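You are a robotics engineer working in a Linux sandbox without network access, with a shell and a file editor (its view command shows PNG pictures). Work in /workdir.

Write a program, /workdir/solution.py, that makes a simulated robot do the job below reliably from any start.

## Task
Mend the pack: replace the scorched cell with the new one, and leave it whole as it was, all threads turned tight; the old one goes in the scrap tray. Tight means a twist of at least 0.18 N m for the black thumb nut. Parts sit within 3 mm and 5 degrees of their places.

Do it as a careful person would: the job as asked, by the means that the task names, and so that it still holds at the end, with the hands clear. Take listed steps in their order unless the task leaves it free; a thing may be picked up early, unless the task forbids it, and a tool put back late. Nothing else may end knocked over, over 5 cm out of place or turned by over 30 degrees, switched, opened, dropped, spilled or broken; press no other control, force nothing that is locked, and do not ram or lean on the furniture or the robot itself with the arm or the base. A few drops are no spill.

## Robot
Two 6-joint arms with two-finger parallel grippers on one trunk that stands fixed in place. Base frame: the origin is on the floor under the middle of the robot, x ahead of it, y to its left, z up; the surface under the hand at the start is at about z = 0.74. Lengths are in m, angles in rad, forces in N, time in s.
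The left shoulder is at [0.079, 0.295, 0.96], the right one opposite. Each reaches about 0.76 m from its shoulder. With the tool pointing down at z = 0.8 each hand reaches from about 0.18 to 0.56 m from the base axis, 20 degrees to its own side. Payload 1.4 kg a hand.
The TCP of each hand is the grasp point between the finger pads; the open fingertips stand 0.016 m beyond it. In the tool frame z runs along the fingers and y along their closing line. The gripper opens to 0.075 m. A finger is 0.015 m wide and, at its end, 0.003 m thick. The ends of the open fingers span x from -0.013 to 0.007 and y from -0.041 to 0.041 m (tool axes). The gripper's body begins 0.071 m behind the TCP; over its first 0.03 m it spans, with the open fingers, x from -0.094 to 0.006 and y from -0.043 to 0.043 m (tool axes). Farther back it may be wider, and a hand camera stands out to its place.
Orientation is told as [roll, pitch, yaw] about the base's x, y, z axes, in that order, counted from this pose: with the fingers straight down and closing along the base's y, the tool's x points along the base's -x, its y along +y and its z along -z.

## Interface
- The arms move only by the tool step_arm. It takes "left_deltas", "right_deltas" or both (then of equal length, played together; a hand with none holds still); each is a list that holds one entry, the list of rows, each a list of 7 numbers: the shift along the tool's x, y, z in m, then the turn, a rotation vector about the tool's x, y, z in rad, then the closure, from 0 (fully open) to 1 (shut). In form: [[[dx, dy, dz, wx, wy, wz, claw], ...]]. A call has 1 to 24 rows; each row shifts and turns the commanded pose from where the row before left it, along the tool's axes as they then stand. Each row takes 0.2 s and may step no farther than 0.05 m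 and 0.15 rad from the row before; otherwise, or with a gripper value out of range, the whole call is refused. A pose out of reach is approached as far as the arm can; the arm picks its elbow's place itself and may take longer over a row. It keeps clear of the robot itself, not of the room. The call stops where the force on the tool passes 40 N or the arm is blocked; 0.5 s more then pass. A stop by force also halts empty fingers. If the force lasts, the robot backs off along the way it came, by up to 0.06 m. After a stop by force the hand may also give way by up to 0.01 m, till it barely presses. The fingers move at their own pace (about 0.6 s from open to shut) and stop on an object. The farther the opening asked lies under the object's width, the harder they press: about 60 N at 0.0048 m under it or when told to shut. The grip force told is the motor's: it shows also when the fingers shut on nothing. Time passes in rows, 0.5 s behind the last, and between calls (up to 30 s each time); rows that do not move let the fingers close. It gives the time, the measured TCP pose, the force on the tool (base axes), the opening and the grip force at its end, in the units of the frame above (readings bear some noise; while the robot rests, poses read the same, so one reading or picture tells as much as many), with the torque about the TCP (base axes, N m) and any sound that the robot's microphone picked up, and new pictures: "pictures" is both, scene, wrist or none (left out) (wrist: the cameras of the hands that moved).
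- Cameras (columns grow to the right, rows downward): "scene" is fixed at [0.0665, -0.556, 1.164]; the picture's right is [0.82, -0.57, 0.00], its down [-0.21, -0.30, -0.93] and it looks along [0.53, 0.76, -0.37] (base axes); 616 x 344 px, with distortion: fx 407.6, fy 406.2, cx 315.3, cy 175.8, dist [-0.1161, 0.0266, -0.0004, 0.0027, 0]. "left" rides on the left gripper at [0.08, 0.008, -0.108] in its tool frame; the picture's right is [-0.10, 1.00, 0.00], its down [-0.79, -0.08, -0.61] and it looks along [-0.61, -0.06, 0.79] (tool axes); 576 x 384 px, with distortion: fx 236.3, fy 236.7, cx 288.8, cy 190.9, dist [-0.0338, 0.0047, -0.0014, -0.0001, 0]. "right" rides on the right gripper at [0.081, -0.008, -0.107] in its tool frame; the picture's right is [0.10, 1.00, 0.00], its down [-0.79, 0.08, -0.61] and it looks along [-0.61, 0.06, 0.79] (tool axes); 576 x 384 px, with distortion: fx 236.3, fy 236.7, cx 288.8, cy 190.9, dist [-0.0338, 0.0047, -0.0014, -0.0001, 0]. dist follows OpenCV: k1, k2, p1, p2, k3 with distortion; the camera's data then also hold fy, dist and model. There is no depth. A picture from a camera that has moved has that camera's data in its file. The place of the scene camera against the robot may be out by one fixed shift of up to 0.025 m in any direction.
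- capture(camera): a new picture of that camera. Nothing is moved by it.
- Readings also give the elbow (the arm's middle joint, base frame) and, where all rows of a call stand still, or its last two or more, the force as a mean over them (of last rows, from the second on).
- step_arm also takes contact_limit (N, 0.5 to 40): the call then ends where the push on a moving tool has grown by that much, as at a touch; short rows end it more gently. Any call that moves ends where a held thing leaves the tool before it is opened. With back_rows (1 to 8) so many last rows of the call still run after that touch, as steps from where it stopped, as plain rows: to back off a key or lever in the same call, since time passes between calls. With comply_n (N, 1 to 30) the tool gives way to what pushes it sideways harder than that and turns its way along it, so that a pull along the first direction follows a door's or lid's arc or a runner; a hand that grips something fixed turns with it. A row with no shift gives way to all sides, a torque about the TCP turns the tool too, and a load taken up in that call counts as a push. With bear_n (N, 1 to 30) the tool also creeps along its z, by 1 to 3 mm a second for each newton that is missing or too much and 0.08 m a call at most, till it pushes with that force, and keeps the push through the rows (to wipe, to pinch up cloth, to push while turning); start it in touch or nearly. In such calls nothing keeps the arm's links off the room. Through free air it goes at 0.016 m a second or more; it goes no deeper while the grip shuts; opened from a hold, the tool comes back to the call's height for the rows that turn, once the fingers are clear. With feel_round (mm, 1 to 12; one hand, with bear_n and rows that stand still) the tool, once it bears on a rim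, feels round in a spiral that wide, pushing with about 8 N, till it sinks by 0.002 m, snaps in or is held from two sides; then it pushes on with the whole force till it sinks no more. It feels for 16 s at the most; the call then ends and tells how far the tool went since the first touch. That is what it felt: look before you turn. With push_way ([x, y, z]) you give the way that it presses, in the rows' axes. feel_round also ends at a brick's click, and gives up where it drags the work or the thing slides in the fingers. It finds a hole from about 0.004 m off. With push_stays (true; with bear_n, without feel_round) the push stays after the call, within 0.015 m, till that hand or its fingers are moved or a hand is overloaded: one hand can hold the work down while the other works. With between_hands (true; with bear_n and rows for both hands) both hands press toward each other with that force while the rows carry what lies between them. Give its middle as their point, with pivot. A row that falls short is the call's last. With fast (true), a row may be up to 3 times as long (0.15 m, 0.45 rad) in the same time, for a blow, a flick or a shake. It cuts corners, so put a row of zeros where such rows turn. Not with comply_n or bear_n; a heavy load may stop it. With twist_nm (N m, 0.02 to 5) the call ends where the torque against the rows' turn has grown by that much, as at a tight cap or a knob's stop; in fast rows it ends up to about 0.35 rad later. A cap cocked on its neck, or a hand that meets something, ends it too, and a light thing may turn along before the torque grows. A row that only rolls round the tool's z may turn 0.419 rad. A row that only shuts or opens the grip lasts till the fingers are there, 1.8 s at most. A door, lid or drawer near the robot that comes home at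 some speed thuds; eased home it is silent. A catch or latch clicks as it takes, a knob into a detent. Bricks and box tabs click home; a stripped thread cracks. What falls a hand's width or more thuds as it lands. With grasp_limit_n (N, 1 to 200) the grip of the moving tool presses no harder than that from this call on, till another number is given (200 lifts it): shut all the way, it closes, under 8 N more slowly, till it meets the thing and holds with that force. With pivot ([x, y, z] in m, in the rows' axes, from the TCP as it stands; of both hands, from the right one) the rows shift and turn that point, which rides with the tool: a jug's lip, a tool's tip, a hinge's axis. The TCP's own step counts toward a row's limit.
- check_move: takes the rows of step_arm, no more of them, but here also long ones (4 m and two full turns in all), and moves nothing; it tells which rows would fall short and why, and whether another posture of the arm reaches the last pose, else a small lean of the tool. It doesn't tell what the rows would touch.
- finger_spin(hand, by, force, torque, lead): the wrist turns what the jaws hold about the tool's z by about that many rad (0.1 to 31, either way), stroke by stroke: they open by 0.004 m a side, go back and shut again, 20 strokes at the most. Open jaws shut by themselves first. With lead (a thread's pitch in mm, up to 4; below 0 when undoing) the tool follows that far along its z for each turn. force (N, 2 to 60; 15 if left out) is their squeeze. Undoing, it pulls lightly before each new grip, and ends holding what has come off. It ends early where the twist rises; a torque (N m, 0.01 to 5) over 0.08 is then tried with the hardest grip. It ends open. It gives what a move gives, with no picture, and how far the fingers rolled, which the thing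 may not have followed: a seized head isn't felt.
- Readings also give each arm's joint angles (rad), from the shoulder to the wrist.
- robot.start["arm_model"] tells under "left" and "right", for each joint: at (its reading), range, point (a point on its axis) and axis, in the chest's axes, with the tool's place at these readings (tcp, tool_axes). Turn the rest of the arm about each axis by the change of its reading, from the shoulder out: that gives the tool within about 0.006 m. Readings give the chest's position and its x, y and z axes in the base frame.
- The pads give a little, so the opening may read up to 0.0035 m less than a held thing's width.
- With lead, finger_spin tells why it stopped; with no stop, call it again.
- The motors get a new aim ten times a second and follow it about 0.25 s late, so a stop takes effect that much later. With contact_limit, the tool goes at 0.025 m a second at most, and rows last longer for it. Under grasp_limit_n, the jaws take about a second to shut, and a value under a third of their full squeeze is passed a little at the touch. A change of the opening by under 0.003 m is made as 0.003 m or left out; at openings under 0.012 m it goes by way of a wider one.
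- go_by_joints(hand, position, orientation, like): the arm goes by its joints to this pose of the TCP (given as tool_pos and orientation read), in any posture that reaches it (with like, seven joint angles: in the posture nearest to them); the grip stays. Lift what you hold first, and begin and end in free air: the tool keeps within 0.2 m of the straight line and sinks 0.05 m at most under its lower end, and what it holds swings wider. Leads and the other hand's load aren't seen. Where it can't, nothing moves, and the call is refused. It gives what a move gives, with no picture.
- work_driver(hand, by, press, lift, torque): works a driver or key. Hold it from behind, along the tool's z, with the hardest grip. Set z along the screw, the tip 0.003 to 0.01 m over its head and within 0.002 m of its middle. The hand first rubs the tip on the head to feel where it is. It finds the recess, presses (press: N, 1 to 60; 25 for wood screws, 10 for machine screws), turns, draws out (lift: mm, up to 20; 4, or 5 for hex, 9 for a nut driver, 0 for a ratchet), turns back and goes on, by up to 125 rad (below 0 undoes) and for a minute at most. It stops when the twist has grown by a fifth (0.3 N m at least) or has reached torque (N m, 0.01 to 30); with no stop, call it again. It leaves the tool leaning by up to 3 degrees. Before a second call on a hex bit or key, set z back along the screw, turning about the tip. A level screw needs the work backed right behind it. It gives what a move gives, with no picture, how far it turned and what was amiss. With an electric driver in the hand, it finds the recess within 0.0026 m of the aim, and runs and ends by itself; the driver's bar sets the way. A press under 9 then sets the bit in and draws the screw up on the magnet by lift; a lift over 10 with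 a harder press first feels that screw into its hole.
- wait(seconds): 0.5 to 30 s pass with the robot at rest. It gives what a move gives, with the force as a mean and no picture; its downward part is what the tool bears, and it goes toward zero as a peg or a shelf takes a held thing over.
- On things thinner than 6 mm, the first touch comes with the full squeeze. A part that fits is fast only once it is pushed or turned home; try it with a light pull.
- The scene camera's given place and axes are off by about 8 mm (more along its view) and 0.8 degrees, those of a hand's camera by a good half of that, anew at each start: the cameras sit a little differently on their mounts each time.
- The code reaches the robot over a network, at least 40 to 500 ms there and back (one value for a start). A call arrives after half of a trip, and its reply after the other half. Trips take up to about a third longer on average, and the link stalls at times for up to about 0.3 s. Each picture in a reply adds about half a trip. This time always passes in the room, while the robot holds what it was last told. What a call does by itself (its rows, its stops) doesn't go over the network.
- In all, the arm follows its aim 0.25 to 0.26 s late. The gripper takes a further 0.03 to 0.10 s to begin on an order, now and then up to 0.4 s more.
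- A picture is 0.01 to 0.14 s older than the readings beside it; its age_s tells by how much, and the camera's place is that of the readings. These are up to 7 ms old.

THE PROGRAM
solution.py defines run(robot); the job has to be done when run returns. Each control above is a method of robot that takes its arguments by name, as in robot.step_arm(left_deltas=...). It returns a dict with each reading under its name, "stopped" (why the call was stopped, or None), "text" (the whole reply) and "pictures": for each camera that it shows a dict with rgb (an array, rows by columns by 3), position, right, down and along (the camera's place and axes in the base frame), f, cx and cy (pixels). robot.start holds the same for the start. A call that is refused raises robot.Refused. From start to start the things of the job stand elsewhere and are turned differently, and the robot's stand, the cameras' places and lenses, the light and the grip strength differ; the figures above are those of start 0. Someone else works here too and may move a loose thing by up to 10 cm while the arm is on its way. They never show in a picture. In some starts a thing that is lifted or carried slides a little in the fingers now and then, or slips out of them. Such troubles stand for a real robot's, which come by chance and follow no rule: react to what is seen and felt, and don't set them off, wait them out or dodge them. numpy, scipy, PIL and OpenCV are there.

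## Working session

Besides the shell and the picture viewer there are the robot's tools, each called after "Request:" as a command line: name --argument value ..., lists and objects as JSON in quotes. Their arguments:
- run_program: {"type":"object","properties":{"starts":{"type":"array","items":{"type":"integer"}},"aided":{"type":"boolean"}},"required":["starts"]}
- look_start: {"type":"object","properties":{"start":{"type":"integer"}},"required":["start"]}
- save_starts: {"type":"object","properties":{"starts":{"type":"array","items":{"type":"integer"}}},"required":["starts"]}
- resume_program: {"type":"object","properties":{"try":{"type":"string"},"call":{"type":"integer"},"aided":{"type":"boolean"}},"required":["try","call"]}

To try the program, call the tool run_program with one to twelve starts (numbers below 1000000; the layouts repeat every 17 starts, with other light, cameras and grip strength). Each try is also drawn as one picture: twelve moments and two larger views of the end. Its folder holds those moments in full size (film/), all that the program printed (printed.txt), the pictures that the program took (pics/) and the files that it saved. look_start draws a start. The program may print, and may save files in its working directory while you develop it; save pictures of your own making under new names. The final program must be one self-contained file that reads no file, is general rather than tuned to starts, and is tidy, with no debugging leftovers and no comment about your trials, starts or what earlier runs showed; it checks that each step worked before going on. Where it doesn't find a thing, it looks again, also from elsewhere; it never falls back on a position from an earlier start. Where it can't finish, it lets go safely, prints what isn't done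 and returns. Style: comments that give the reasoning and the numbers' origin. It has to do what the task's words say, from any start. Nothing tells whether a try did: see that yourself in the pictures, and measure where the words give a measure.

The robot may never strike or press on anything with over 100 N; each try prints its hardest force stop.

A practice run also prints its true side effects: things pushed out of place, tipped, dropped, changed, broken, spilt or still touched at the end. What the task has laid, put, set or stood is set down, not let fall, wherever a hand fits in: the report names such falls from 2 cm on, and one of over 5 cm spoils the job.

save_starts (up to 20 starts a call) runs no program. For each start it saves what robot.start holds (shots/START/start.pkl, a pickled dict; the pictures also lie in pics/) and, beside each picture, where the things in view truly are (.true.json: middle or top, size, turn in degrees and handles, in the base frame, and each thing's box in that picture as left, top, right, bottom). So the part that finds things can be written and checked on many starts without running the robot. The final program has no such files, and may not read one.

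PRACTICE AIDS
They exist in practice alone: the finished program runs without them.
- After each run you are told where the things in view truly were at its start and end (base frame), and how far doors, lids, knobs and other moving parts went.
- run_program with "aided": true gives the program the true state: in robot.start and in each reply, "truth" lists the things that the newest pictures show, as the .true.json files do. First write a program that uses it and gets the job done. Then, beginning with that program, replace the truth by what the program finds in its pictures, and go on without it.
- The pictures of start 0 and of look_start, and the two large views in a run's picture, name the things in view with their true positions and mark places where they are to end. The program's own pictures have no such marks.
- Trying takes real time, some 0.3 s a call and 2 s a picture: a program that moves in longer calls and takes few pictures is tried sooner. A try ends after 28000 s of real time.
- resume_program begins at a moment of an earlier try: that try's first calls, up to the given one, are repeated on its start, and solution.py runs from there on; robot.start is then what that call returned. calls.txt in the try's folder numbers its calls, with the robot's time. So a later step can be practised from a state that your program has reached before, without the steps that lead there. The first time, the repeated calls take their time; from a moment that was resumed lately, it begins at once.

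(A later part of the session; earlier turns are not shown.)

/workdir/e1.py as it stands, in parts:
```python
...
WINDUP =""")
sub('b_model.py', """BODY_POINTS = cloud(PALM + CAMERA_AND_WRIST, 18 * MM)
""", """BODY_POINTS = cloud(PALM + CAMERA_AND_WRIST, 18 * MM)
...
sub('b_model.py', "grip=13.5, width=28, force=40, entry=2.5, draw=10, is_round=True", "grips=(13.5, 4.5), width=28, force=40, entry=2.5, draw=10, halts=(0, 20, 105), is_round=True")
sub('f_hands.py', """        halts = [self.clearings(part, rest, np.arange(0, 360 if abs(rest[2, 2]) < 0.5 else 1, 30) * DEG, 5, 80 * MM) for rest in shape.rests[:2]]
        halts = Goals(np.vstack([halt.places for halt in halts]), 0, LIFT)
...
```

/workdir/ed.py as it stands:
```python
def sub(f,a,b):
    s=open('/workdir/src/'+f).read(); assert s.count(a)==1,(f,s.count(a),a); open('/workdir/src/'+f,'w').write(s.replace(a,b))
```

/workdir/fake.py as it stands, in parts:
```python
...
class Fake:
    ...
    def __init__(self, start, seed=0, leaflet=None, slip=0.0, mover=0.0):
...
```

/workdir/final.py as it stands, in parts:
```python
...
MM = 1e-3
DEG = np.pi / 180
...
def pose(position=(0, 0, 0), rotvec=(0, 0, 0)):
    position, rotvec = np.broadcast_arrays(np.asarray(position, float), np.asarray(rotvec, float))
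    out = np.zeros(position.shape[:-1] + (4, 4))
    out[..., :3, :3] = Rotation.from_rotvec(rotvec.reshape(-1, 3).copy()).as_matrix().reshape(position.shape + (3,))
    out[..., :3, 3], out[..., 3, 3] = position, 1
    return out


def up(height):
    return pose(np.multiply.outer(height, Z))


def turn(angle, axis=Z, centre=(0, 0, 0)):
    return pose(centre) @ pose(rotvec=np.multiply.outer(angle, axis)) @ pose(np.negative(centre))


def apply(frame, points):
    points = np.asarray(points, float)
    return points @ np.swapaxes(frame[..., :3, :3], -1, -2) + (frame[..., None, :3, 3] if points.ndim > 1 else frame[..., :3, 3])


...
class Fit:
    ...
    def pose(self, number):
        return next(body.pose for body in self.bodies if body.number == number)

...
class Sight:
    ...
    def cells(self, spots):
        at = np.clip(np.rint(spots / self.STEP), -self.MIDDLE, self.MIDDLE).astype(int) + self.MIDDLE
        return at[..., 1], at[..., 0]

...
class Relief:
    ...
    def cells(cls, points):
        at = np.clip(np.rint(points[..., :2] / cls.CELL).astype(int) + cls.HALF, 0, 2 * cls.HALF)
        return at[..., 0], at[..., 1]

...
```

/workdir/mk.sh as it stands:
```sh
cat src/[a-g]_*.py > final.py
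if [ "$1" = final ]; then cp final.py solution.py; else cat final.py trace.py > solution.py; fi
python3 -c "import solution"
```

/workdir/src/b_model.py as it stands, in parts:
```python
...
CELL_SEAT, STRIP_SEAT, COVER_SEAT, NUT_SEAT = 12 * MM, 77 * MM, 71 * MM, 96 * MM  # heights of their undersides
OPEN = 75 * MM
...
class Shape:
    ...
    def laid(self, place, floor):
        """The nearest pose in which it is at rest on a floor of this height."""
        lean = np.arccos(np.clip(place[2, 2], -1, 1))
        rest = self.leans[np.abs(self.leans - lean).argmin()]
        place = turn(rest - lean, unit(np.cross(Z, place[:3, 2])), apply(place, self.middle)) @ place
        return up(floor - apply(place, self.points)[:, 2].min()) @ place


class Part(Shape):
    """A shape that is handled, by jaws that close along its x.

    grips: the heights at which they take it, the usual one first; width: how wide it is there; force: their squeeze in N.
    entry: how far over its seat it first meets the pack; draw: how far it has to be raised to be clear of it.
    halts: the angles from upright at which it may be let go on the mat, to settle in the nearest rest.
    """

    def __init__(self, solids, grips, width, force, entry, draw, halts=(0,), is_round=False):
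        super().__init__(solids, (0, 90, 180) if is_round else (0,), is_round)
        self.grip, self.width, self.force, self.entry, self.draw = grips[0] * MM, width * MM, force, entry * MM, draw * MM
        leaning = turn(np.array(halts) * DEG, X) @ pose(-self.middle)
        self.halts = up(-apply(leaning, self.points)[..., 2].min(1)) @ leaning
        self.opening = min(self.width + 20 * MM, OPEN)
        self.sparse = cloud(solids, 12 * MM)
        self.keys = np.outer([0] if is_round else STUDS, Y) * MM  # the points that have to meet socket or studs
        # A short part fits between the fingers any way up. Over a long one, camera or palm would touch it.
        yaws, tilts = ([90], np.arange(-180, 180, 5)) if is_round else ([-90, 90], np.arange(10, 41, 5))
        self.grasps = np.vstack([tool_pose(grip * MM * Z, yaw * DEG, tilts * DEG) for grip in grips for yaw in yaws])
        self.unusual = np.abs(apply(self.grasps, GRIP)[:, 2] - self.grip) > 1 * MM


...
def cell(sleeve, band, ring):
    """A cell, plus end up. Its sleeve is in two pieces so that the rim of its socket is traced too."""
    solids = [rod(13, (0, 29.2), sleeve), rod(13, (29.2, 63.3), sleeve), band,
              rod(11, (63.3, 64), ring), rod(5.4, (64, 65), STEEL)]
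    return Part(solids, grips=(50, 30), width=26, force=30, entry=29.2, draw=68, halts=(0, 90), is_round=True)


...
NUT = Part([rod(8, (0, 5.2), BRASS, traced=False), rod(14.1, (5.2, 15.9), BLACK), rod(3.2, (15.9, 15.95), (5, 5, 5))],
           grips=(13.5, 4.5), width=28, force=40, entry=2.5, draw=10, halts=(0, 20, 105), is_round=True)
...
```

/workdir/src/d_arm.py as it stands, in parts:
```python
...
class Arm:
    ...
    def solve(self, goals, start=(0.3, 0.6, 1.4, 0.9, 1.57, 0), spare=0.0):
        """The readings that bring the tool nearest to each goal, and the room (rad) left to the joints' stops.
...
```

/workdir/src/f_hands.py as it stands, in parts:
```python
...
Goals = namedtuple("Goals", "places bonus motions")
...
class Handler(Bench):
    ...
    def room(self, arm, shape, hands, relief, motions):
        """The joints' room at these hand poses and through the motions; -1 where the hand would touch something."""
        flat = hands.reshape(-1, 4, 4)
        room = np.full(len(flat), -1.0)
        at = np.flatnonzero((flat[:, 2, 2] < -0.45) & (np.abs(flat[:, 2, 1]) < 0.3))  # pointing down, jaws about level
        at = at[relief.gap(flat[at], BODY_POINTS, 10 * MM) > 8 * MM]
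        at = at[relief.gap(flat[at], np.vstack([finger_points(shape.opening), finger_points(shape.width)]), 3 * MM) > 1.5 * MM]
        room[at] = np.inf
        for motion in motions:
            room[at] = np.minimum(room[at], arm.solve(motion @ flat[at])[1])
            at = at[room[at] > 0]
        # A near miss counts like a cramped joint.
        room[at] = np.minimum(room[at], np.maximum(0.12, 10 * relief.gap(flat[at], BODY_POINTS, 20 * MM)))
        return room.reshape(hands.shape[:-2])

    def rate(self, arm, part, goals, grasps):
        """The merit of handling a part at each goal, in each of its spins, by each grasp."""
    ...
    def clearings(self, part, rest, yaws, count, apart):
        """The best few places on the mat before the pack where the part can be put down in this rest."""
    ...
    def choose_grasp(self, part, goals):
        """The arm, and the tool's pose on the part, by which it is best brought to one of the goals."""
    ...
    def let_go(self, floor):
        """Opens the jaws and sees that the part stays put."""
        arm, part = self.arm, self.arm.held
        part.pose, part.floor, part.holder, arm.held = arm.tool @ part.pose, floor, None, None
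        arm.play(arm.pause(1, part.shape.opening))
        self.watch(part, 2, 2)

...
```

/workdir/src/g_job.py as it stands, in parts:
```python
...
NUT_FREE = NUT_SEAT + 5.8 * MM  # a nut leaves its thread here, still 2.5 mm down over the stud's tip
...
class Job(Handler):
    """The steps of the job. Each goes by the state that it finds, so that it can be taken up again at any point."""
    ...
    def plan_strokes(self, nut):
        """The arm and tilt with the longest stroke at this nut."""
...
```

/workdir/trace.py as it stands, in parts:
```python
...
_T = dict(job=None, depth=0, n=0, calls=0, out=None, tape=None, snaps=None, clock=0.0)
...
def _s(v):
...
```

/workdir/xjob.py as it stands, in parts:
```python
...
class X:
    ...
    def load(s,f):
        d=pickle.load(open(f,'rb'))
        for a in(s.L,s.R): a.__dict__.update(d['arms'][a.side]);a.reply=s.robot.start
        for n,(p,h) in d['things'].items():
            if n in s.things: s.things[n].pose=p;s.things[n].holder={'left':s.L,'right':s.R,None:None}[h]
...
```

```bash
cd /workdir; cat src/c_edges.py
```

```text
# ---------------------------------------------------------------- laying shapes on a picture's edges

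def is_mat(rgb, share=0.5):
    """Whether a colour has this share of the mat's blueness. Shadow and sheen pass, but not black that mirrors the mat."""
    return (rgb[..., 2:] > rgb[..., :2] * (BLUE[2] / np.array(BLUE[:2])) ** share).all(-1) & (rgb[..., 2] > 50)


def tone(rgb):
    """Colour as brightness and two hues, scaled so that shading and grain make about one unit."""
    r, g, b = np.moveaxis(np.log(np.maximum(rgb, 0) + 25.0), -1, 0)
    return np.stack([(r + g + b) / 3 / 0.25, (r - g) / 0.17, ((r + g) / 2 - b) / 0.17], axis=-1)


def heed(due):
    """Weights for a tone's three parts: the stronger its hue, the less its brightness says, which light and sheen change."""
    return np.where([True, False, False], 1 / (1 + norm(due[..., 1:], axis=-1, keepdims=True) / 3), 1)


def alike(seen, due):
    """How alike two tones are, from 0 to 1."""
    return np.exp(-((heed(due) * (seen - due)) ** 2).sum(-1) / 8)


class Picture:
    """A picture with its lens. Spots on it are told in the pixels of an ideal lens, from its middle."""

    def __init__(self, data):
        self.data = data
        self.f = data["f"]
        axes = np.array([data["right"], data["down"], data["along"]]).T
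        self.read = pose(data["position"], Rotation.from_matrix(axes).as_rotvec())
        rgb = data["rgb"].astype(np.float32)
        # The bench's mat serves as the grey card: it takes out the camera's gain and colour cast.
        mat = is_mat(rgb, 0.3)
        gain = np.array(BLUE) / np.median(rgb[mat], axis=0) if mat.sum() > 500 else np.ones(3)
        self.rgb = rgb * gain.astype(np.float32)

    def project(self, points):
        return self.f * points[..., :2] / np.maximum(points[..., 2:], 1e-3)

    def rays(self, spots):
        return np.concatenate([spots / self.f, np.ones(spots.shape[:-1] + (1,))], axis=-1)

    def pixels(self, spots):
        k1, k2, p1, p2, k3 = self.data.get("dist", np.zeros(5))
        x, y = spots[..., 0] / self.f, spots[..., 1] / self.f
        r2 = np.minimum(x * x + y * y, 2.5)  # the lens's polynomial folds back outside the picture
        radial = 1 + r2 * (k1 + r2 * (k2 + r2 * k3))
        u = self.f * (x * radial + 2 * p1 * x * y + p2 * (r2 + 2 * x * x)) + self.data["cx"]
        v = self.data.get("fy", self.f) * (y * radial + p1 * (r2 + 2 * y * y) + 2 * p2 * x * y)
        return np.stack([u, v + self.data["cy"]], axis=-1).astype(np.float32)

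    def shows(self, spots, margin=3):
        at = self.pixels(spots)
        return ((at > margin) & (at < np.array(self.rgb.shape[1::-1]) - 1 - margin)).all(axis=-1)

    def colours(self, spots):
        """Colours at a two-dimensional array of spots."""
        return cv2.remap(self.rgb, self.pixels(spots), None, cv2.INTER_LINEAR, borderMode=cv2.BORDER_REPLICATE)


# A body's pose is told in the bench frame, or in the camera's if it rides with the hand. Its number is None
# where it only hides things, 0 for a landmark, and counts from 1 for the bodies whose own pose is sought.
Body = namedtuple("Body", "solids pose rides number")


def in_camera(bodies, view):
    """Each solid with its pose in the camera's frame and its body's number; view: the bench in that frame."""
    return [(solid, body.pose if body.rides else view @ body.pose, body.number) for body in bodies for solid in body.solids]


def first_hits(scene, rays):
    """For rays from the camera: the first solid that each meets (-1: none), its colour, and the depth there."""
    depth, which = np.full(len(rays), np.inf), np.full(len(rays), -1)
    for index, (solid, frame, _) in enumerate(scene):
        corners = apply(frame, solid.corners)
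        if corners[:, 2].max() < 0:
            continue
        near = np.arange(len(rays))
        if corners[:, 2].min() > 1e-3:
            flat = corners[:, :2] / corners[:, 2:]
            (left, top), (right, bottom) = flat.min(0), flat.max(0)
            near = np.flatnonzero((rays[:, 0] >= left) & (rays[:, 0] <= right) & (rays[:, 1] >= top) & (rays[:, 1] <= bottom))
        enter = solid.entry(inv(frame)[:3, 3], rays[near] @ frame[:3, :3])
        hit = (enter > 0) & (enter < depth[near])
        depth[near[hit]], which[near[hit]] = enter[hit], index
    return which, np.array([solid.colour for solid, _, _ in scene] + [UNKNOWN], float)[which], depth


class Outline:
    """Points on the visible outlines of the numbered bodies, each with the colours due on its two sides."""

    GAMMA = 1.9  # undoing the pictures' gamma keeps a blurred edge from creeping toward its dark side

    def __init__(self, picture, scene, spacing, only=None):
        found = [np.zeros((0, 7))]
        for index, (solid, frame, number) in enumerate(scene):
            if number is None or not solid.traced or only not in (None, number):
                continue
            facing = solid.planes @ inv(frame)[:, 3] > 0
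            ends = apply(frame, solid.edges[facing[solid.sides[:, 0]] != facing[solid.sides[:, 1]]])
            cuts = np.linspace(ends[:, 0], ends[:, 1], 9 if len(ends) < 20 else 2, axis=1)  # a long edge may pass by the camera
            ends = np.stack([cuts[:, :-1], cuts[:, 1:]], axis=2).reshape(-1, 2, 3)
            ends = ends[(ends[:, :, 2] > 0.015).all(1)]
            flat = picture.project(ends)
            way = flat[:, 1] - flat[:, 0]
            outward = np.cross(ends[:, 0], ends[:, 1]) @ apply(frame, solid.corners.mean(0))
            normal = unit(way[:, ::-1] * [1, -1]) * np.sign(outward)[:, None]
            run = np.r_[0, np.cumsum(np.clip(norm(way, axis=1), 1e-9, 1000))]
            steps = np.arange(spacing / 2, run[-1], spacing)
            edge = np.searchsorted(run, steps) - 1
            share = ((steps - run[edge]) / np.diff(run)[edge])[:, None]
            points = ends[edge, 0] * (1 - share) + ends[edge, 1] * share
            found.append(np.c_[points, normal[edge], np.tile([index, number], (len(edge), 1))])
        found = np.vstack(found)
        found = found[picture.shows(picture.project(found[:, :3]))]
        spots, normals = picture.project(found[:, :3]), found[:, 3:5]
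        # A point counts where two clearly different colours meet, each wider than the pictures' blur.
        probes = spots[:, None] + np.array([-1.6, -0.2, 0.2, 1.6])[:, None] * normals[:, None]
        which, colour, _ = first_hits(scene, picture.rays(probes.reshape(-1, 2)))
        which, colour = which.reshape(-1, 4), colour.reshape(-1, 4, 3)
        inside, outside = tone(colour[:, 1]), tone(colour[:, 2])
        keep = ((which[:, 1] == found[:, 5]) & (colour >= 0).all((1, 2))
                & (colour[:, 0] == colour[:, 1]).all(1) & (colour[:, 2] == colour[:, 3]).all(1)
                & (norm(np.minimum(heed(inside), heed(outside)) * (inside - outside), axis=1) > 1.6))
        self.picture = picture
        self.points, self.spots, self.normals = found[keep, :3], spots[keep], normals[keep]
        self.numbers, own, other = found[keep, 6].astype(int), colour[keep, 1], colour[keep, 2]
        # Hue is blurred more than brightness: two pixels from an edge, a fifth of it comes from the other side.
        bleed = 0.2 * (other - own - (other - own).mean(1, keepdims=True))
        self.inside, self.outside = tone(own + bleed), tone(other - bleed)
        # A body as bright as the mat is told from it by hue alone, or its shadow would pass for its edge.
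        contrast, shade = (outside - inside)[keep], unit(np.array(BLUE) ** self.GAMMA)
        self.by_hue = (other == BLUE).all(1) & (np.abs(contrast[:, 0]) < 0.45 * norm(contrast[:, 1:], axis=1))
        self.step = other ** self.GAMMA - own ** self.GAMMA
        self.step -= np.outer(self.step @ shade * self.by_hue, shade)

    def slopes(self):
        """Pixels that each point moves outward for a small motion told in the camera's frame."""
        depth = self.points[:, 2:]
        push = np.c_[self.normals, -(self.normals * self.points[:, :2] / depth).sum(1)] * self.picture.f / depth
        return np.c_[push, np.cross(self.points, push)]

    def search(self, reach):
        """Places across the outline, half a pixel apart; how much each looks like the edge that is due
        (0 to 1); and how steeply the colour changes there."""
        wide = np.arange(-reach - 2, reach + 2.25, 0.5)
        spots = self.spots[:, None] + wide[:, None] * self.normals[:, None]
        along = (self.normals[:, ::-1] * [1, -1])[:, None]
        rgb = sum(self.picture.colours(spots + side * along) for side in (-1, 0, 1)) / 3
        seen, inside, outside = tone(rgb), self.inside[:, None], self.outside[:, None]
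        before, after = seen[:, :-8], seen[:, 8:]
        weights = np.minimum(heed(inside), heed(outside))
        due = weights * (outside - inside)
        rise = np.clip((weights * (after - before) * due).sum(2) / (due * due).sum(2), 0, 1)
        # What lies behind a body is less sure than its own colour.
        score = rise * alike(before, inside) * (0.4 + 0.6 * alike(after, outside))
        level = (np.maximum(rgb, 0) ** self.GAMMA * unit(self.step)[:, None]).sum(2)
        gradient = gaussian_filter1d(level, 1.2, axis=1, order=1)[:, 4:-4]
        return wide[4:-4], score * self.picture.shows(spots[:, 4:-4], 1), gradient

    def matches(self, reach):
        """Each point's offset to its edge, from the steepest place near the best score, and that score."""
        offsets, score, gradient = self.search(reach)
        rows = np.arange(len(score))
        best = (score * np.exp(-0.5 * (offsets / reach) ** 2)).argmax(1)
        near = np.abs(np.arange(len(offsets)) - best[:, None]) <= 3
        peak = np.clip(np.where(near, gradient, -np.inf).argmax(1), 1, len(offsets) - 2)
        a, b, c = (gradient[rows, peak + k] for k in (-1, 0, 1))
        sharp = (b >= a) & (b >= c) & (b > 0)
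        shift = 0.25 * (a - c) / np.minimum(a - 2 * b + c, -1e-9)
        return offsets[peak] + shift * sharp, score[rows, best] * sharp

    def sweep(self, slopes, doubt):
        """The correction, among ever closer draws from its covariance, that lays the most points on edges."""
        dice = np.random.default_rng(0)
        root = np.linalg.cholesky(doubt)
        moves = slopes @ root
        reach = float(np.clip(np.ceil(3 * np.percentile(norm(moves, axis=1), 80)), 4, 60))
        sharp = self.search(reach)[1]
        rows, mean, shape = np.arange(len(moves)), np.zeros(6), np.eye(6)
        for blur in np.geomspace(max(reach / 8, 1), 0.7, 7 if reach > 8 else 3):
            score = gaussian_filter1d(maximum_filter(sharp, (1, int(2 * blur) | 1)), 2 * blur, axis=1)
            score = np.pad(score, ((0, 0), (1, 1)))
            draws = mean + dice.standard_normal((1500, 6)) @ shape.T
            at = np.clip(np.rint((draws @ moves.T + reach) * 2).astype(int) + 1, 0, score.shape[1] - 1)
            merit = score[rows, at].mean(1) - 0.002 * (draws ** 2).sum(1)
            best = draws[np.argsort(merit)[-60:]]
            mean, shape = best.mean(0), np.linalg.cholesky(1.5 * np.cov(best.T) + 1e-6 * np.eye(6))
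        return root @ mean


class Fit:
    """Lays bodies on one picture, by moving the view and the sought bodies within their doubts.

    doubts: the covariance of the view (in the camera's axes), then that of each sought body (in its own).
    By the bodies' numbers, `due` counts the outline points in view and `found` those that lie on an edge.
    `support` is that share for the motion that they tell least: low for a long body that has moved lengthwise.
    """

    def __init__(self, picture, view, bodies, doubts):
        self.picture, self.view, self.bodies = picture, view, bodies
        prior = block_diag(*doubts) + 1e-12 * np.eye(6 * len(doubts))
        self.shift, self.doubt = np.zeros(len(prior)), prior
        self.due, self.found, self.support = np.zeros((3, len(doubts)))
        for number in range(len(doubts)):
            # The camera first, then body by body: draws are dense enough in six unknowns at a time.
            outline, slopes = self.trace(4.0, number or None)
            if len(slopes) >= 8:
                own, step = slice(6 * number, 6 * number + 6), np.zeros(len(prior))
                step[own] = outline.sweep(slopes[:, own], prior[own, own])
                self.advance(step)
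        stiffness = inv(prior)
        for reach in (4, 3, 2, 2):
            outline, slopes = self.trace(2.5)
            if len(slopes) < 8:
                return
            offsets, score = outline.matches(reach)
            # Neighbouring points err together, so each counts as good to a pixel only, and the shapes to 0.2 mm.
            grain = np.hypot(1, 0.2 * MM * picture.f / outline.points[:, 2])
            offsets, slopes, step = offsets / grain, slopes / grain[:, None], np.zeros(len(prior))
            for _ in range(5):
                weight = np.clip(3 * score - 0.3, 0, 1) / (1 + ((offsets - slopes @ step) / (0.35 * reach)) ** 2) ** 2
                self.doubt = inv((slopes.T * weight) @ slopes + stiffness)
                step = self.doubt @ ((slopes.T * weight) @ offsets - stiffness @ self.shift)
            self.advance(step)
        on_edge = (score > 0.2) & (np.abs(offsets - slopes @ step) < 1 + 0.6 * outline.by_hue)
        self.due = np.bincount(outline.numbers, minlength=len(doubts))
        self.found = np.bincount(outline.numbers, on_edge, len(doubts))
        for number in range(1, len(doubts)):
            own = slice(6 * number, 6 * number + 6)
            told, due = ((slopes[:, own].T * counts) @ slopes[:, own] + stiffness[own, own] for counts in (on_edge, 1))
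            self.support[number] = np.linalg.eigvals(np.linalg.solve(due, told)).real.min()

    def trace(self, spacing, only=None):
        """The outline as it stands, and the pixels that its points move with each unknown."""
        outline = Outline(self.picture, in_camera(self.bodies, self.view), spacing, only)
        moves = outline.slopes()
        slopes = np.zeros((len(moves), len(self.shift)))
        for body in self.bodies:
            own = outline.numbers == body.number
            slopes[own, :6] = 0 if body.rides else moves[own]
            if body.number:
                frame = body.pose if body.rides else self.view @ body.pose
                slopes[own, 6 * body.number:6 * body.number + 6] = moves[own] @ adjoint(frame)
        return outline, slopes

    def advance(self, step):
        self.shift = self.shift + step
        moves = exp(step.reshape(-1, 6))
        self.view = moves[0] @ self.view
        self.bodies = [body._replace(pose=body.pose @ moves[body.number]) if body.number else body for body in self.bodies]

    def pose(self, number):
        return next(body.pose for body in self.bodies if body.number == number)

    def quality(self, number):
        """The share of a body's outline that was found; a glimpse of under 20 points counts for less."""
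        return self.found[number] / max(self.due[number], 20)

    def shows(self, number):
        """Whether a body is where it was laid. Shadows and sheen can cost it half of its outline."""
        return self.quality(number) > 0.4 and self.support[number] > 0.15


# ---------------------------------------------------------------- searching a picture by colour

class Sight:
    """A picture beside what the known bodies should make of it, on a grid of 3 pixels."""

    STEP, MIDDLE = 3, np.array([105, 70])

    def __init__(self, picture, view, bodies):
        self.picture, self.view, self.matched = picture, view, {}
        spots = np.stack(np.meshgrid(*(self.STEP * np.arange(-half, half + 1.0) for half in self.MIDDLE)), axis=-1)
        rgb = sum(picture.colours(spots + shift) for shift in circle(1, 4)) / 4
        self.tones, self.mat = tone(rgb), is_mat(rgb)
        self.hand, scene = [body for body in bodies if body.rides], in_camera(bodies, view)
        which, due, depth = (a.reshape(spots.shape[:2] + a.shape[1:]) for a in first_hits(scene, picture.rays(spots).reshape(-1, 3)))
        self.depth = np.where(picture.shows(spots) & (due[..., 0] >= 0), depth, 0)
        self.owner = np.array([index for index, body in enumerate(bodies) for _ in body.solids] + [-1])[which]
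        # A colour is strange if it isn't the mat's and no known body within two grid steps accounts for it.
        due = np.where(due[..., :1] >= 0, tone(due), tone(np.array(BLACK)))
        due[(due == tone(np.array(BLUE, float))).all(-1)] = 0
        known = [alike(self.tones, np.roll(due, (a, b), axis=(0, 1))) for a in (-2, 0, 2) for b in (-2, 0, 2)]
        self.strange = np.clip(1.2 - 2 * np.max(known, axis=0), 0, 1) * ~self.mat

    def cells(self, spots):
        at = np.clip(np.rint(spots / self.STEP), -self.MIDDLE, self.MIDDLE).astype(int) + self.MIDDLE
        return at[..., 1], at[..., 0]

    def find(self, points):
        """The grid cells of points in the bench frame, and whether no known body hides them."""
        points = apply(self.view, points)
        at = self.cells(self.picture.project(points))
        return at, (points[..., 2] < self.depth[at] + 6 * MM) & (self.depth[at] > 0)

    def facing(self, places, marks):
        """The marks of a body at these poses, in the bench frame, and how squarely each faces the camera."""
        eye = inv(self.view @ places)[..., None, :3, 3]
        return apply(places, marks[:, :3]), (unit(eye - marks[:, :3]) * marks[:, 3:6]).sum(-1)

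    def maps(self, shape):
        """How well each grid cell matches each of a shape's colours, with some allowance for shading."""
        if shape not in self.matched:
            match = np.minimum(1.5 * alike(self.tones[:, :, None], tone(shape.colours)), 1)
            self.matched[shape] = match * ((0.3 + 0.7 * self.strange) * ~self.mat)[..., None]
        return self.matched[shape]

    def likeness(self, shape, rest, places):
        """From 0 to 1 for a shape moved from `rest` by each of `places`: all its colours show there,
        no mat shows just inside its rim, and none of its colours just outside."""
        marks = shape.marks[shape.marks[:, 3:6] @ rest[2, :3] > -0.5][:140]
        patches = (marks[:, None, 6:] == shape.colours).all(-1)
        points, facing = self.facing(places @ rest, marks)
        at, seen = self.find(points)
        facing = np.maximum(facing, 0) + 1e-9
        sizes = (facing * seen + 1e-9) @ patches
        matches = (self.maps(shape)[(*at, patches.argmax(1))] * facing * seen) @ patches / np.maximum(sizes, 1e-9)
        # In a geometric mean one colour can't make up for another: a white wall isn't half a pack.
        inside = np.exp((sizes * np.log(matches + 0.05)).sum(-1) / sizes.sum(-1))
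        in_view = np.minimum(sizes.sum(-1) / facing.sum(-1) / 0.7, 1)
        corners = self.picture.project(apply(self.view @ places @ rest, shape.corners))
        outward = circle(1, 12)
        rim = np.take_along_axis(corners, (corners @ outward.T).argmax(1)[..., None], axis=1)
        rim = np.hstack([rim + share * (np.roll(rim, -1, axis=1) - rim) for share in (0.25, 0.75)])
        outward = np.vstack([unit(outward + np.roll(outward, -1, axis=0))] * 2)
        inner, outer = self.cells(rim - 2 * outward), self.cells(rim + 4 * outward)
        seen = self.depth[outer] > 0
        spill = ((self.maps(shape).max(-1)[outer] * seen).sum(-1) + 1) / (seen.sum(-1) + 1)
        return inside * in_view * (1 - spill) * (1 - 0.7 * self.mat[inner].mean(-1))

    def scan(self, shape, spots, yaws, rise=0):
        """The likeliest few poses of a shape that rests near one of these spots, give or take `rise` in height."""
        at, seen = self.find(spots + apply(shape.rests[0], shape.middle))
        spots = spots[seen & (maximum_filter(self.maps(shape).max(-1), 3)[at] > 0.4)]
        dice, eye, found = np.random.default_rng(0), inv(self.view)[:3, 3], []
        for rest in shape.rests if len(spots) else []:
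            upright = shape.is_round and abs(rest[2, 2]) > 0.5
            places = (pose(spots)[:, None] @ turn(yaws[:1] if upright else yaws)).reshape(-1, 4, 4)
            scores = np.concatenate([self.likeness(shape, rest, some) for some in np.array_split(places, len(places) // 3000 + 1)])
            for _ in range(max(6 // len(shape.rests), 3)):
                best = places[scores.argmax()]
                near = norm(places[:, :3, 3] - best[:3, 3], axis=1) < max(shape.size / 4, 15 * MM)
                scores[near & (places[:, :3, 0] @ best[:3, 0] > np.cos(40 * DEG))] = 0
                for size in (1, 0.6, 0.35, 0.2):
                    steps = size * dice.standard_normal((300, 6)) * (np.arange(300) > 0)[:, None]
                    sight_line = (best[:3, 3] - eye) / (best[2, 3] - eye[2])
                    slide = exp(steps * [2 * MM + shape.size / 30, 2 * MM + shape.size / 30, 0, 0, 0, 6 * DEG])
                    tries = pose(rise * steps[:, 2:3] * sight_line) @ best @ slide
                    merits = self.likeness(shape, rest, tries)
                    best = tries[merits.argmax()]
                found.append((merits.max(), best @ rest))
        return [place for merit, place in sorted(found, key=lambda pair: -pair[0])[:5] if merit > 0.15]

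    def agreement(self, shape, place):
        """How well a body's colours show at this pose, each colour counting the same however small its patch."""
        points, facing = self.facing(place, shape.marks)
        seen = self.find(points)[1] & (facing > 0.3)
        spots = self.picture.project(apply(self.view, points))
        match = alike(tone(self.picture.colours(spots[None])[0]), tone(shape.marks[:, 6:]))
        patches = [seen & (shape.marks[:, 6:] == colour).all(1) for colour in shape.colours]
        return np.mean([match[patch].mean() for patch in patches if patch.sum() >= 5] or [0])
```

```bash
cd /workdir; export OMP_NUM_THREADS=1 OPENBLAS_NUM_THREADS=1; cat > e2.py <<'E'
from ed import sub
sub('b_model.py', """    halts: the angles from upright at which it may be let go on the mat, to settle in the nearest rest.
""", """    halts: the angles from upright at which it may be let go on the mat, to settle in the nearest rest.
    slant: how far the hand may lean from the vertical before the fingers hide it from the camera.
""")
sub('b_model.py', "halts=(0,), is_round=False):\n        super().__init__(solids, (0, 90, 180)", "halts=(0,), slant=47, is_round=False):\n        super().__init__(solids, (0, 90, 180)")
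sub('b_model.py', "        self.opening = min(self.width + 20 * MM, OPEN)\n", "        self.opening, self.slant = min(self.width + 20 * MM, OPEN), slant * DEG\n")
sub('b_model.py', "halts=(0, 90), is_round", "halts=(0, 90), slant=63, is_round")
sub('f_hands.py', "(flat[:, 2, 2] < -0.45)", "(flat[:, 2, 2] < -np.cos(shape.slant))")
sub('f_hands.py', "part.pose, part.floor, part.holder, arm.held = arm.tool @ part.pose, floor, None, None", "part.pose, part.floor, part.holder, arm.held = part.shape.laid(arm.tool @ part.pose, floor), floor, None, None")
E
python3 e2.py; sh mk.sh; cat > t27.py <<'E'
"""planner check on all layouts"""
from fake import *
from fake import _p,_T,_s,_hand
_T['out']=open(os.devnull,'w')
leaflets = pickle.load(open('/workdir/leaflets.pkl', 'rb'))
for start in map(int,sys.argv[1:]):
    f=Fake(start,leaflet=leaflets.get(start%17)); job=Job(f); _T['job']=job
    for a,b in zip(job.arms,f.w.arms): a.bench=f.bench; a.error=b.error
    for t,w in zip(job.things,f.w.things): t.pose=w.pose; t.missing=False
    job.bare[:]=True; job.travel=lambda *a,**k:None; job.watch=lambda *a:None
    out=[_s(job.plan_strokes(n))[8:-1] for n in job.nuts]
    def test(part,goals):
        try:
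            arm,g=job.choose_grasp(part,goals); h=part.pose@g
            d=job.rate(arm,part,goals,g[None]).max()
            return f"{arm.name[0]} y{np.arctan2(-h[0,1],h[1,1])/DEG:.0f} t{np.arccos(-h[2,2])/DEG:.0f} r{float(arm.solve(h)[1]):.2f}/{d:.2f}"
        except Mishap as e: return 'NONE'
    for n in job.nuts:
        n.seated=False; n.pose=pose(np.r_[n.nook,0]); stud=n.seat[:3,3]; tip=up(NUT_FREE - NUT_SEAT) @ n.seat
        out.append('nut '+test(n,Goals(tip[None], 0, np.vstack([up([0, NUT.draw]), turn(np.array([-45, -90]) * DEG, Z, stud)])))); n.missing=True
    for p in (job.cover,job.strip):
        out.append(p.name[:5]+' '+test(p,job.clearings(p,p.shape.rests[0],np.array([0,-20,20])*DEG,20,30*MM))); p.missing=True
    c=job.cells[1]; spots = np.array([(x, y, 4) for x in (-20, 0, 20) for y in (-40, -20, 0, 20, 40)]) * MM
    out.append('old '+test(c,Goals(pose(apply(job.tray.pose,spots)),0,up([0,45*MM])))); c.missing=True
    out.append('new '+test(job.new_cell,Goals(c.seat[None],0,up([0,68*MM]))))
    print(start,' | '.join(out),flush=True)
E
time python3 t27.py 0 1 2 3 4 5 6 7 8 9 10 11 12 13 14 15 16
```

```text
0 left tilt 25 -95..70 | left tilt 45 -95..35 | nut l y-15 t25 r0.41/0.28 | nut l y-0 t35 r0.54/0.26 | cover l y-90 t35 r0.31/0.24 | conta l y-90 t35 r0.30/0.23 | old l y-75 t25 r0.30/-inf | new l y-0 t25 r0.32/0.14
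1 left tilt 25 -105..75 | left tilt 25 -105..40 | nut l y-15 t25 r0.30/0.28 | nut l y15 t25 r0.38/0.28 | cover l y-90 t25 r0.45/0.26 | conta l y-90 t25 r0.45/0.25 | old l y-75 t30 r0.54/0.17 | new l y-0 t20 r0.50/0.23
2 left tilt 25 -95..70 | left tilt 45 -95..35 | nut l y-15 t25 r0.41/0.28 | nut l y-0 t35 r0.54/0.26 | cover l y-90 t35 r0.31/0.24 | conta l y-90 t35 r0.30/0.23 | old l y-75 t25 r0.30/-inf | new l y-15 t25 r0.17/0.14
3 left tilt 25 -95..70 | left tilt 45 -95..35 | nut l y-15 t25 r0.41/0.28 | nut l y-0 t35 r0.54/0.26 | cover l y-90 t35 r0.31/0.24 | conta l y-90 t35 r0.30/0.23 | old l y-75 t25 r0.30/-inf | new l y-0 t25 r0.39/0.14
4 left tilt 25 -110..70 | right tilt 25 -50..110 | nut l y45 t25 r0.41/0.28 | nut l y-0 t35 r0.33/0.26 | cover l y-90 t25 r0.39/0.26 | conta l y-90 t25 r0.38/0.25 | old r y75 t25 r0.31/0.25 | new l y-0 t20 r0.37/0.18
5 left tilt 25 -90..85 | left tilt 25 -95..55 | nut l y-15 t25 r0.42/0.28 | nut l y15 t25 r0.63/0.28 | cover l y-90 t35 r0.34/0.24 | conta l y-90 t35 r0.33/0.23 | old l y-75 t25 r0.41/0.22 | new l y-19 t30 r0.23/-inf
6 left tilt 25 -105..75 | left tilt 25 -105..40 | nut l y-15 t25 r0.30/0.28 | nut l y15 t25 r0.38/0.28 | cover l y-90 t25 r0.45/0.26 | conta l y-90 t25 r0.45/0.25 | old l y-75 t30 r0.54/0.17 | new l y-0 t20 r0.54/0.23
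7 left tilt 25 -158..22 | left tilt 25 -140..-5 | nut l y-135 t25 r0.22/0.28 | nut l y-45 t30 r0.27/0.27 | cover l y-90 t25 r0.60/0.21 | conta l y-90 t20 r0.61/0.20 | old l y-90 t15 r0.47/-inf | new l y-0 t15 r0.44/0.23
8 left tilt 25 -95..70 | left tilt 45 -95..35 | nut l y-15 t25 r0.41/0.28 | nut l y-0 t35 r0.54/0.26 | cover l y-90 t35 r0.31/0.24 | conta l y-90 t35 r0.30/0.23 | old l y-75 t25 r0.30/-inf | new l y-0 t25 r0.48/0.14
9 left tilt 25 -95..70 | left tilt 45 -95..35 | nut l y-15 t25 r0.41/0.28 | nut l y-0 t35 r0.54/0.26 | cover l y-90 t35 r0.31/0.24 | conta l y-90 t35 r0.30/0.23 | old l y-75 t25 r0.30/-inf | new l y-0 t25 r0.30/0.14
10 left tilt 25 -95..70 | left tilt 45 -95..35 | nut l y-15 t25 r0.41/0.28 | nut l y-0 t35 r0.54/0.26 | cover l y-90 t35 r0.31/0.24 | conta l y-90 t35 r0.30/0.23 | old l y-75 t25 r0.30/-inf | new l y-15 t35 r0.16/-inf
11 left tilt 25 -98..82 | left tilt 25 -110..55 | nut l y-15 t25 r0.29/0.28 | nut l y15 t25 r0.38/0.28 | cover l y-90 t25 r0.49/0.26 | conta l y-90 t25 r0.49/0.25 | old l y-75 t25 r0.55/0.26 | new l y-0 t15 r0.32/0.23
12 left tilt 25 -90..85 | left tilt 25 -95..55 | nut l y-15 t25 r0.42/0.28 | nut l y15 t25 r0.62/0.28 | cover l y-90 t35 r0.34/0.24 | conta l y-90 t35 r0.33/0.23 | old l y-75 t25 r0.41/0.22 | new l y15 t25 r0.22/0.14
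13 left tilt 25 -95..70 | left tilt 45 -95..35 | nut l y-15 t25 r0.41/0.28 | nut l y-0 t35 r0.54/0.26 | cover l y-90 t35 r0.31/0.24 | conta l y-90 t35 r0.30/0.23 | old l y-75 t25 r0.30/-inf | new l y-0 t25 r0.52/0.14
14 left tilt 25 -98..82 | left tilt 25 -110..55 | nut l y-15 t25 r0.29/0.28 | nut l y15 t25 r0.38/0.28 | cover l y-90 t25 r0.50/0.23 | conta l y-90 t25 r0.49/0.22 | old l y-75 t25 r0.55/0.26 | new l y-0 t15 r0.39/0.23
15 left tilt 25 -95..70 | left tilt 45 -95..35 | nut l y45 t10 r0.58/0.19 | nut l y-0 t35 r0.54/0.26 | cover l y-90 t35 r0.31/0.24 | conta l y-90 t35 r0.30/0.21 | old l y-75 t25 r0.30/-inf | new l y-0 t25 r0.36/0.14
16 left tilt 25 -85..95 | left tilt 25 -108..72 | nut NONE | nut l y15 t25 r0.38/0.28 | cover l y-90 t25 r0.41/0.25 | conta l y-90 t25 r0.41/0.25 | old l y-90 t15 r0.52/0.26 | new l y-49 t25 r0.51/-inf
real	3m13.185s
user	3m8.189s
sys	0m4.955s
```

```bash
cd /workdir; sh mk.sh
```

```text
(no output)
```

Request:
run_program --starts '[39,41,34,32]' --aided true

```text
start 39: the program ran to its end; ended at 1689 s after 911 calls; force stops 0; side effects: none; picture: runs/027_start39/film.png
truly, at the start (base frame, m): green cell middle [0.54, 0.26, 0.784], turned -90.0 degrees; green cell middle [0.54, 0.23, 0.784], turned -90.0 degrees; new cell middle [0.635, 0.29, 0.753], turned -89.0 degrees; pack cover middle [0.54, 0.2, 0.824], turned -90.0 degrees; black thumb nut middle [0.54, 0.287, 0.844], turned -90.0 degrees; black thumb nut middle [0.54, 0.113, 0.844], turned -90.0 degrees; scrap top [0.54, -0.07, 0.744], turned -90.0 degrees; scrap tray middle [0.54, -0.07, 0.757], turned -90.0 degrees
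truly, at the end (base frame, m): green cell middle [0.54, 0.26, 0.784], turned -90.0 degrees; green cell middle [0.54, 0.23, 0.784], turned -90.0 degrees; green cell middle [0.54, 0.2, 0.784], turned -90.0 degrees; new cell middle [0.54, 0.171, 0.784], turned -152.0 degrees; green cell middle [0.54, 0.14, 0.784], turned -90.0 degrees; pack cover middle [0.54, 0.201, 0.824], turned -90.0 degrees; black thumb nut middle [0.54, 0.287, 0.844], turned -135.0 degrees; black thumb nut middle [0.54, 0.113, 0.844], turned -92.0 degrees; scorched cell middle [0.521, -0.03, 0.776], turned -30.0 degrees; scrap top [0.54, -0.07, 0.744], turned -90.0 degrees
While trying to put in the new cell: the new cell slid in the fingers.
While trying to put in the new cell: the new cell isn't where it was.
The pack is mended.

start 41: the program ran to its end; ended at 1566 s after 800 calls; force stops 0; side effects: none; picture: runs/027_start41/film.png
truly, at the start (base frame, m): green cell middle [0.41, 0.141, 0.784], turned -45.0 degrees; green cell middle [0.431, 0.12, 0.784], turned -45.0 degrees; new cell middle [0.368, 0.016, 0.772], turned -15.0 degrees; pack cover middle [0.453, 0.099, 0.824], turned -45.0 degrees; black thumb nut middle [0.391, 0.16, 0.844], turned -45.0 degrees; black thumb nut middle [0.514, 0.037, 0.844], turned -45.0 degrees; scrap top [0.643, -0.092, 0.744], turned -45.0 degrees; leaflet middle [0.564, 0.259, 0.873], turned -47.0 degrees; five-cell pack base middle [0.453, 0.099, 0.797], turned -45.0 degrees; scrap tray middle [0.643, -0.092, 0.757], turned -45.0 degrees
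truly, at the end (base frame, m): green cell middle [0.411, 0.141, 0.784], turned -45.0 degrees; green cell middle [0.432, 0.12, 0.784], turned -45.0 degrees; green cell middle [0.453, 0.099, 0.784], turned -45.0 degrees; new cell middle [0.474, 0.077, 0.784], turned -101.0 degrees; green cell middle [0.495, 0.056, 0.784], turned -45.0 degrees; pack cover middle [0.452, 0.099, 0.824], turned -45.0 degrees; black thumb nut middle [0.392, 0.161, 0.844], turned -1.0 degrees; black thumb nut middle [0.514, 0.037, 0.844], turned -43.0 degrees; scorched cell middle [0.644, -0.092, 0.776], turned 30.0 degrees; scrap top [0.643, -0.092, 0.744], turned -45.0 degrees
While trying to put in the cover: the cover isn't where it was.
The pack is mended.

start 34: the program ran to its end; ended at 1799 s after 961 calls; force stops 0; side effects: none; picture: runs/027_start34/film.png
truly, at the start (base frame, m): green cell middle [0.54, 0.16, 0.784], turned -90.0 degrees; green cell middle [0.54, 0.13, 0.784], turned -90.0 degrees; green cell middle [0.54, 0.1, 0.784], turned -90.0 degrees; new cell middle [0.616, 0.311, 0.772], turned -177.0 degrees; green cell middle [0.54, 0.04, 0.784], turned -90.0 degrees; pack cover middle [0.54, 0.1, 0.824], turned -90.0 degrees; black thumb nut middle [0.54, 0.187, 0.844], turned -90.0 degrees; black thumb nut middle [0.54, 0.013, 0.844], turned -90.0 degrees; scorched cell middle [0.54, 0.07, 0.784], turned -90.0 degrees; scrap top [0.54, -0.17, 0.744], turned -90.0 degrees; five-cell pack base middle [0.54, 0.1, 0.797], turned -90.0 degrees; scrap tray middle [0.54, -0.17, 0.757], turned -90.0 degrees
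truly, at the end (base frame, m): green cell middle [0.54, 0.161, 0.784], turned -90.0 degrees; green cell middle [0.54, 0.13, 0.784], turned -90.0 degrees; green cell middle [0.54, 0.1, 0.784], turned -90.0 degrees; new cell middle [0.54, 0.071, 0.784], turned 97.0 degrees; green cell middle [0.54, 0.04, 0.784], turned -90.0 degrees; pack cover middle [0.539, 0.101, 0.824], turned -90.0 degrees; black thumb nut middle [0.54, 0.187, 0.844], turned -115.0 degrees; black thumb nut middle [0.54, 0.013, 0.844], turned -90.0 degrees; scorched cell middle [0.524, -0.171, 0.776], turned -14.0 degrees; scrap top [0.54, -0.17, 0.744], turned -90.0 degrees
The pack is mended.

start 32: the program ran to its end; ended at 2045 s after 937 calls; force stops 0; side effects: none; picture: runs/027_start32/film.png
truly, at the start (base frame, m): green cell middle [0.54, 0.16, 0.784], turned -90.0 degrees; green cell middle [0.54, 0.13, 0.784], turned -90.0 degrees; green cell middle [0.54, 0.1, 0.784], turned -90.0 degrees; new cell middle [0.406, 0.227, 0.772], turned -152.0 degrees; green cell middle [0.54, 0.04, 0.784], turned -90.0 degrees; pack cover middle [0.54, 0.1, 0.824], turned -90.0 degrees; black thumb nut middle [0.54, 0.187, 0.844], turned -90.0 degrees; black thumb nut middle [0.54, 0.013, 0.844], turned -90.0 degrees; scorched cell middle [0.54, 0.07, 0.784], turned -90.0 degrees; scrap top [0.54, -0.17, 0.744], turned -90.0 degrees; scrap tray middle [0.54, -0.17, 0.757], turned -90.0 degrees; five-cell pack base middle [0.54, 0.1, 0.797], turned -90.0 degrees
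truly, at the end (base frame, m): green cell middle [0.54, 0.161, 0.784], turned -90.0 degrees; green cell middle [0.54, 0.131, 0.784], turned -90.0 degrees; green cell middle [0.54, 0.101, 0.784], turned -90.0 degrees; new cell middle [0.54, 0.071, 0.784], turned 127.0 degrees; green cell middle [0.54, 0.041, 0.784], turned -90.0 degrees; pack cover middle [0.54, 0.101, 0.824], turned -90.0 degrees; black thumb nut middle [0.54, 0.187, 0.844], turned -144.0 degrees; black thumb nut middle [0.54, 0.013, 0.844], turned -89.0 degrees; scorched cell middle [0.538, -0.17, 0.776], turned -29.0 degrees; scrap top [0.54, -0.17, 0.744], turned -90.0 degrees
While trying to take off the right nut: the right nut has shifted in the fingers.
The pack is mended.
```

```bash
cd /workdir; ls; wc -l src/*.py final.py solution.py; cat mk.sh; ls runs 2>/dev/null | tail; ls -d */ | head -30
```

```text
ba.py
cams.pkl
dev.py
e1.py
e2.py
ed.py
fake.py
final.py
fk
kin0.py
l0.pkl
l1.pkl
leaflets.pkl
lg.sh
lst.py
m.py
mk.sh
mont.py
o0
o1
o2
offs.py
only_survey.py
packs.pkl
pics
reg.py
reg0.txt
runs
see.py
shots
snap.py
solution.py
src
src_old
st22.pkl
start0
t1.py
t10.py
t11.py
t12.py
t13.py
t14.py
t15.py
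t16.py
t17.py
t18.py
t19.py
t2.py
t20.py
t21.py
t22.py
t23.py
t24.py
t25.py
t26.py
t27.py
t3.py
t4.py
t5.py
t6.py
t7.py
t8.py
t9.py
tp.py
trace.py
tru.py
v
vlib.py
xjob.py
xlib.py
    94 src/a_head.py
   192 src/b_model.py
   365 src/c_edges.py
   245 src/d_arm.py
   334 src/e_bench.py
   291 src/f_hands.py
   270 src/g_job.py
  1791 final.py
  1939 solution.py
  5521 total
cat src/[a-g]_*.py > final.py
if [ "$1" = final ]; then cp final.py solution.py; else cat final.py trace.py > solution.py; fi
python3 -c "import solution"
023_start27
023_start31
023_start33
024_start24
025_start25
026_start25
027_start32
027_start34
027_start39
027_start41
fk/
pics/
runs/
shots/
src/
src_old/
start0/
v/
```

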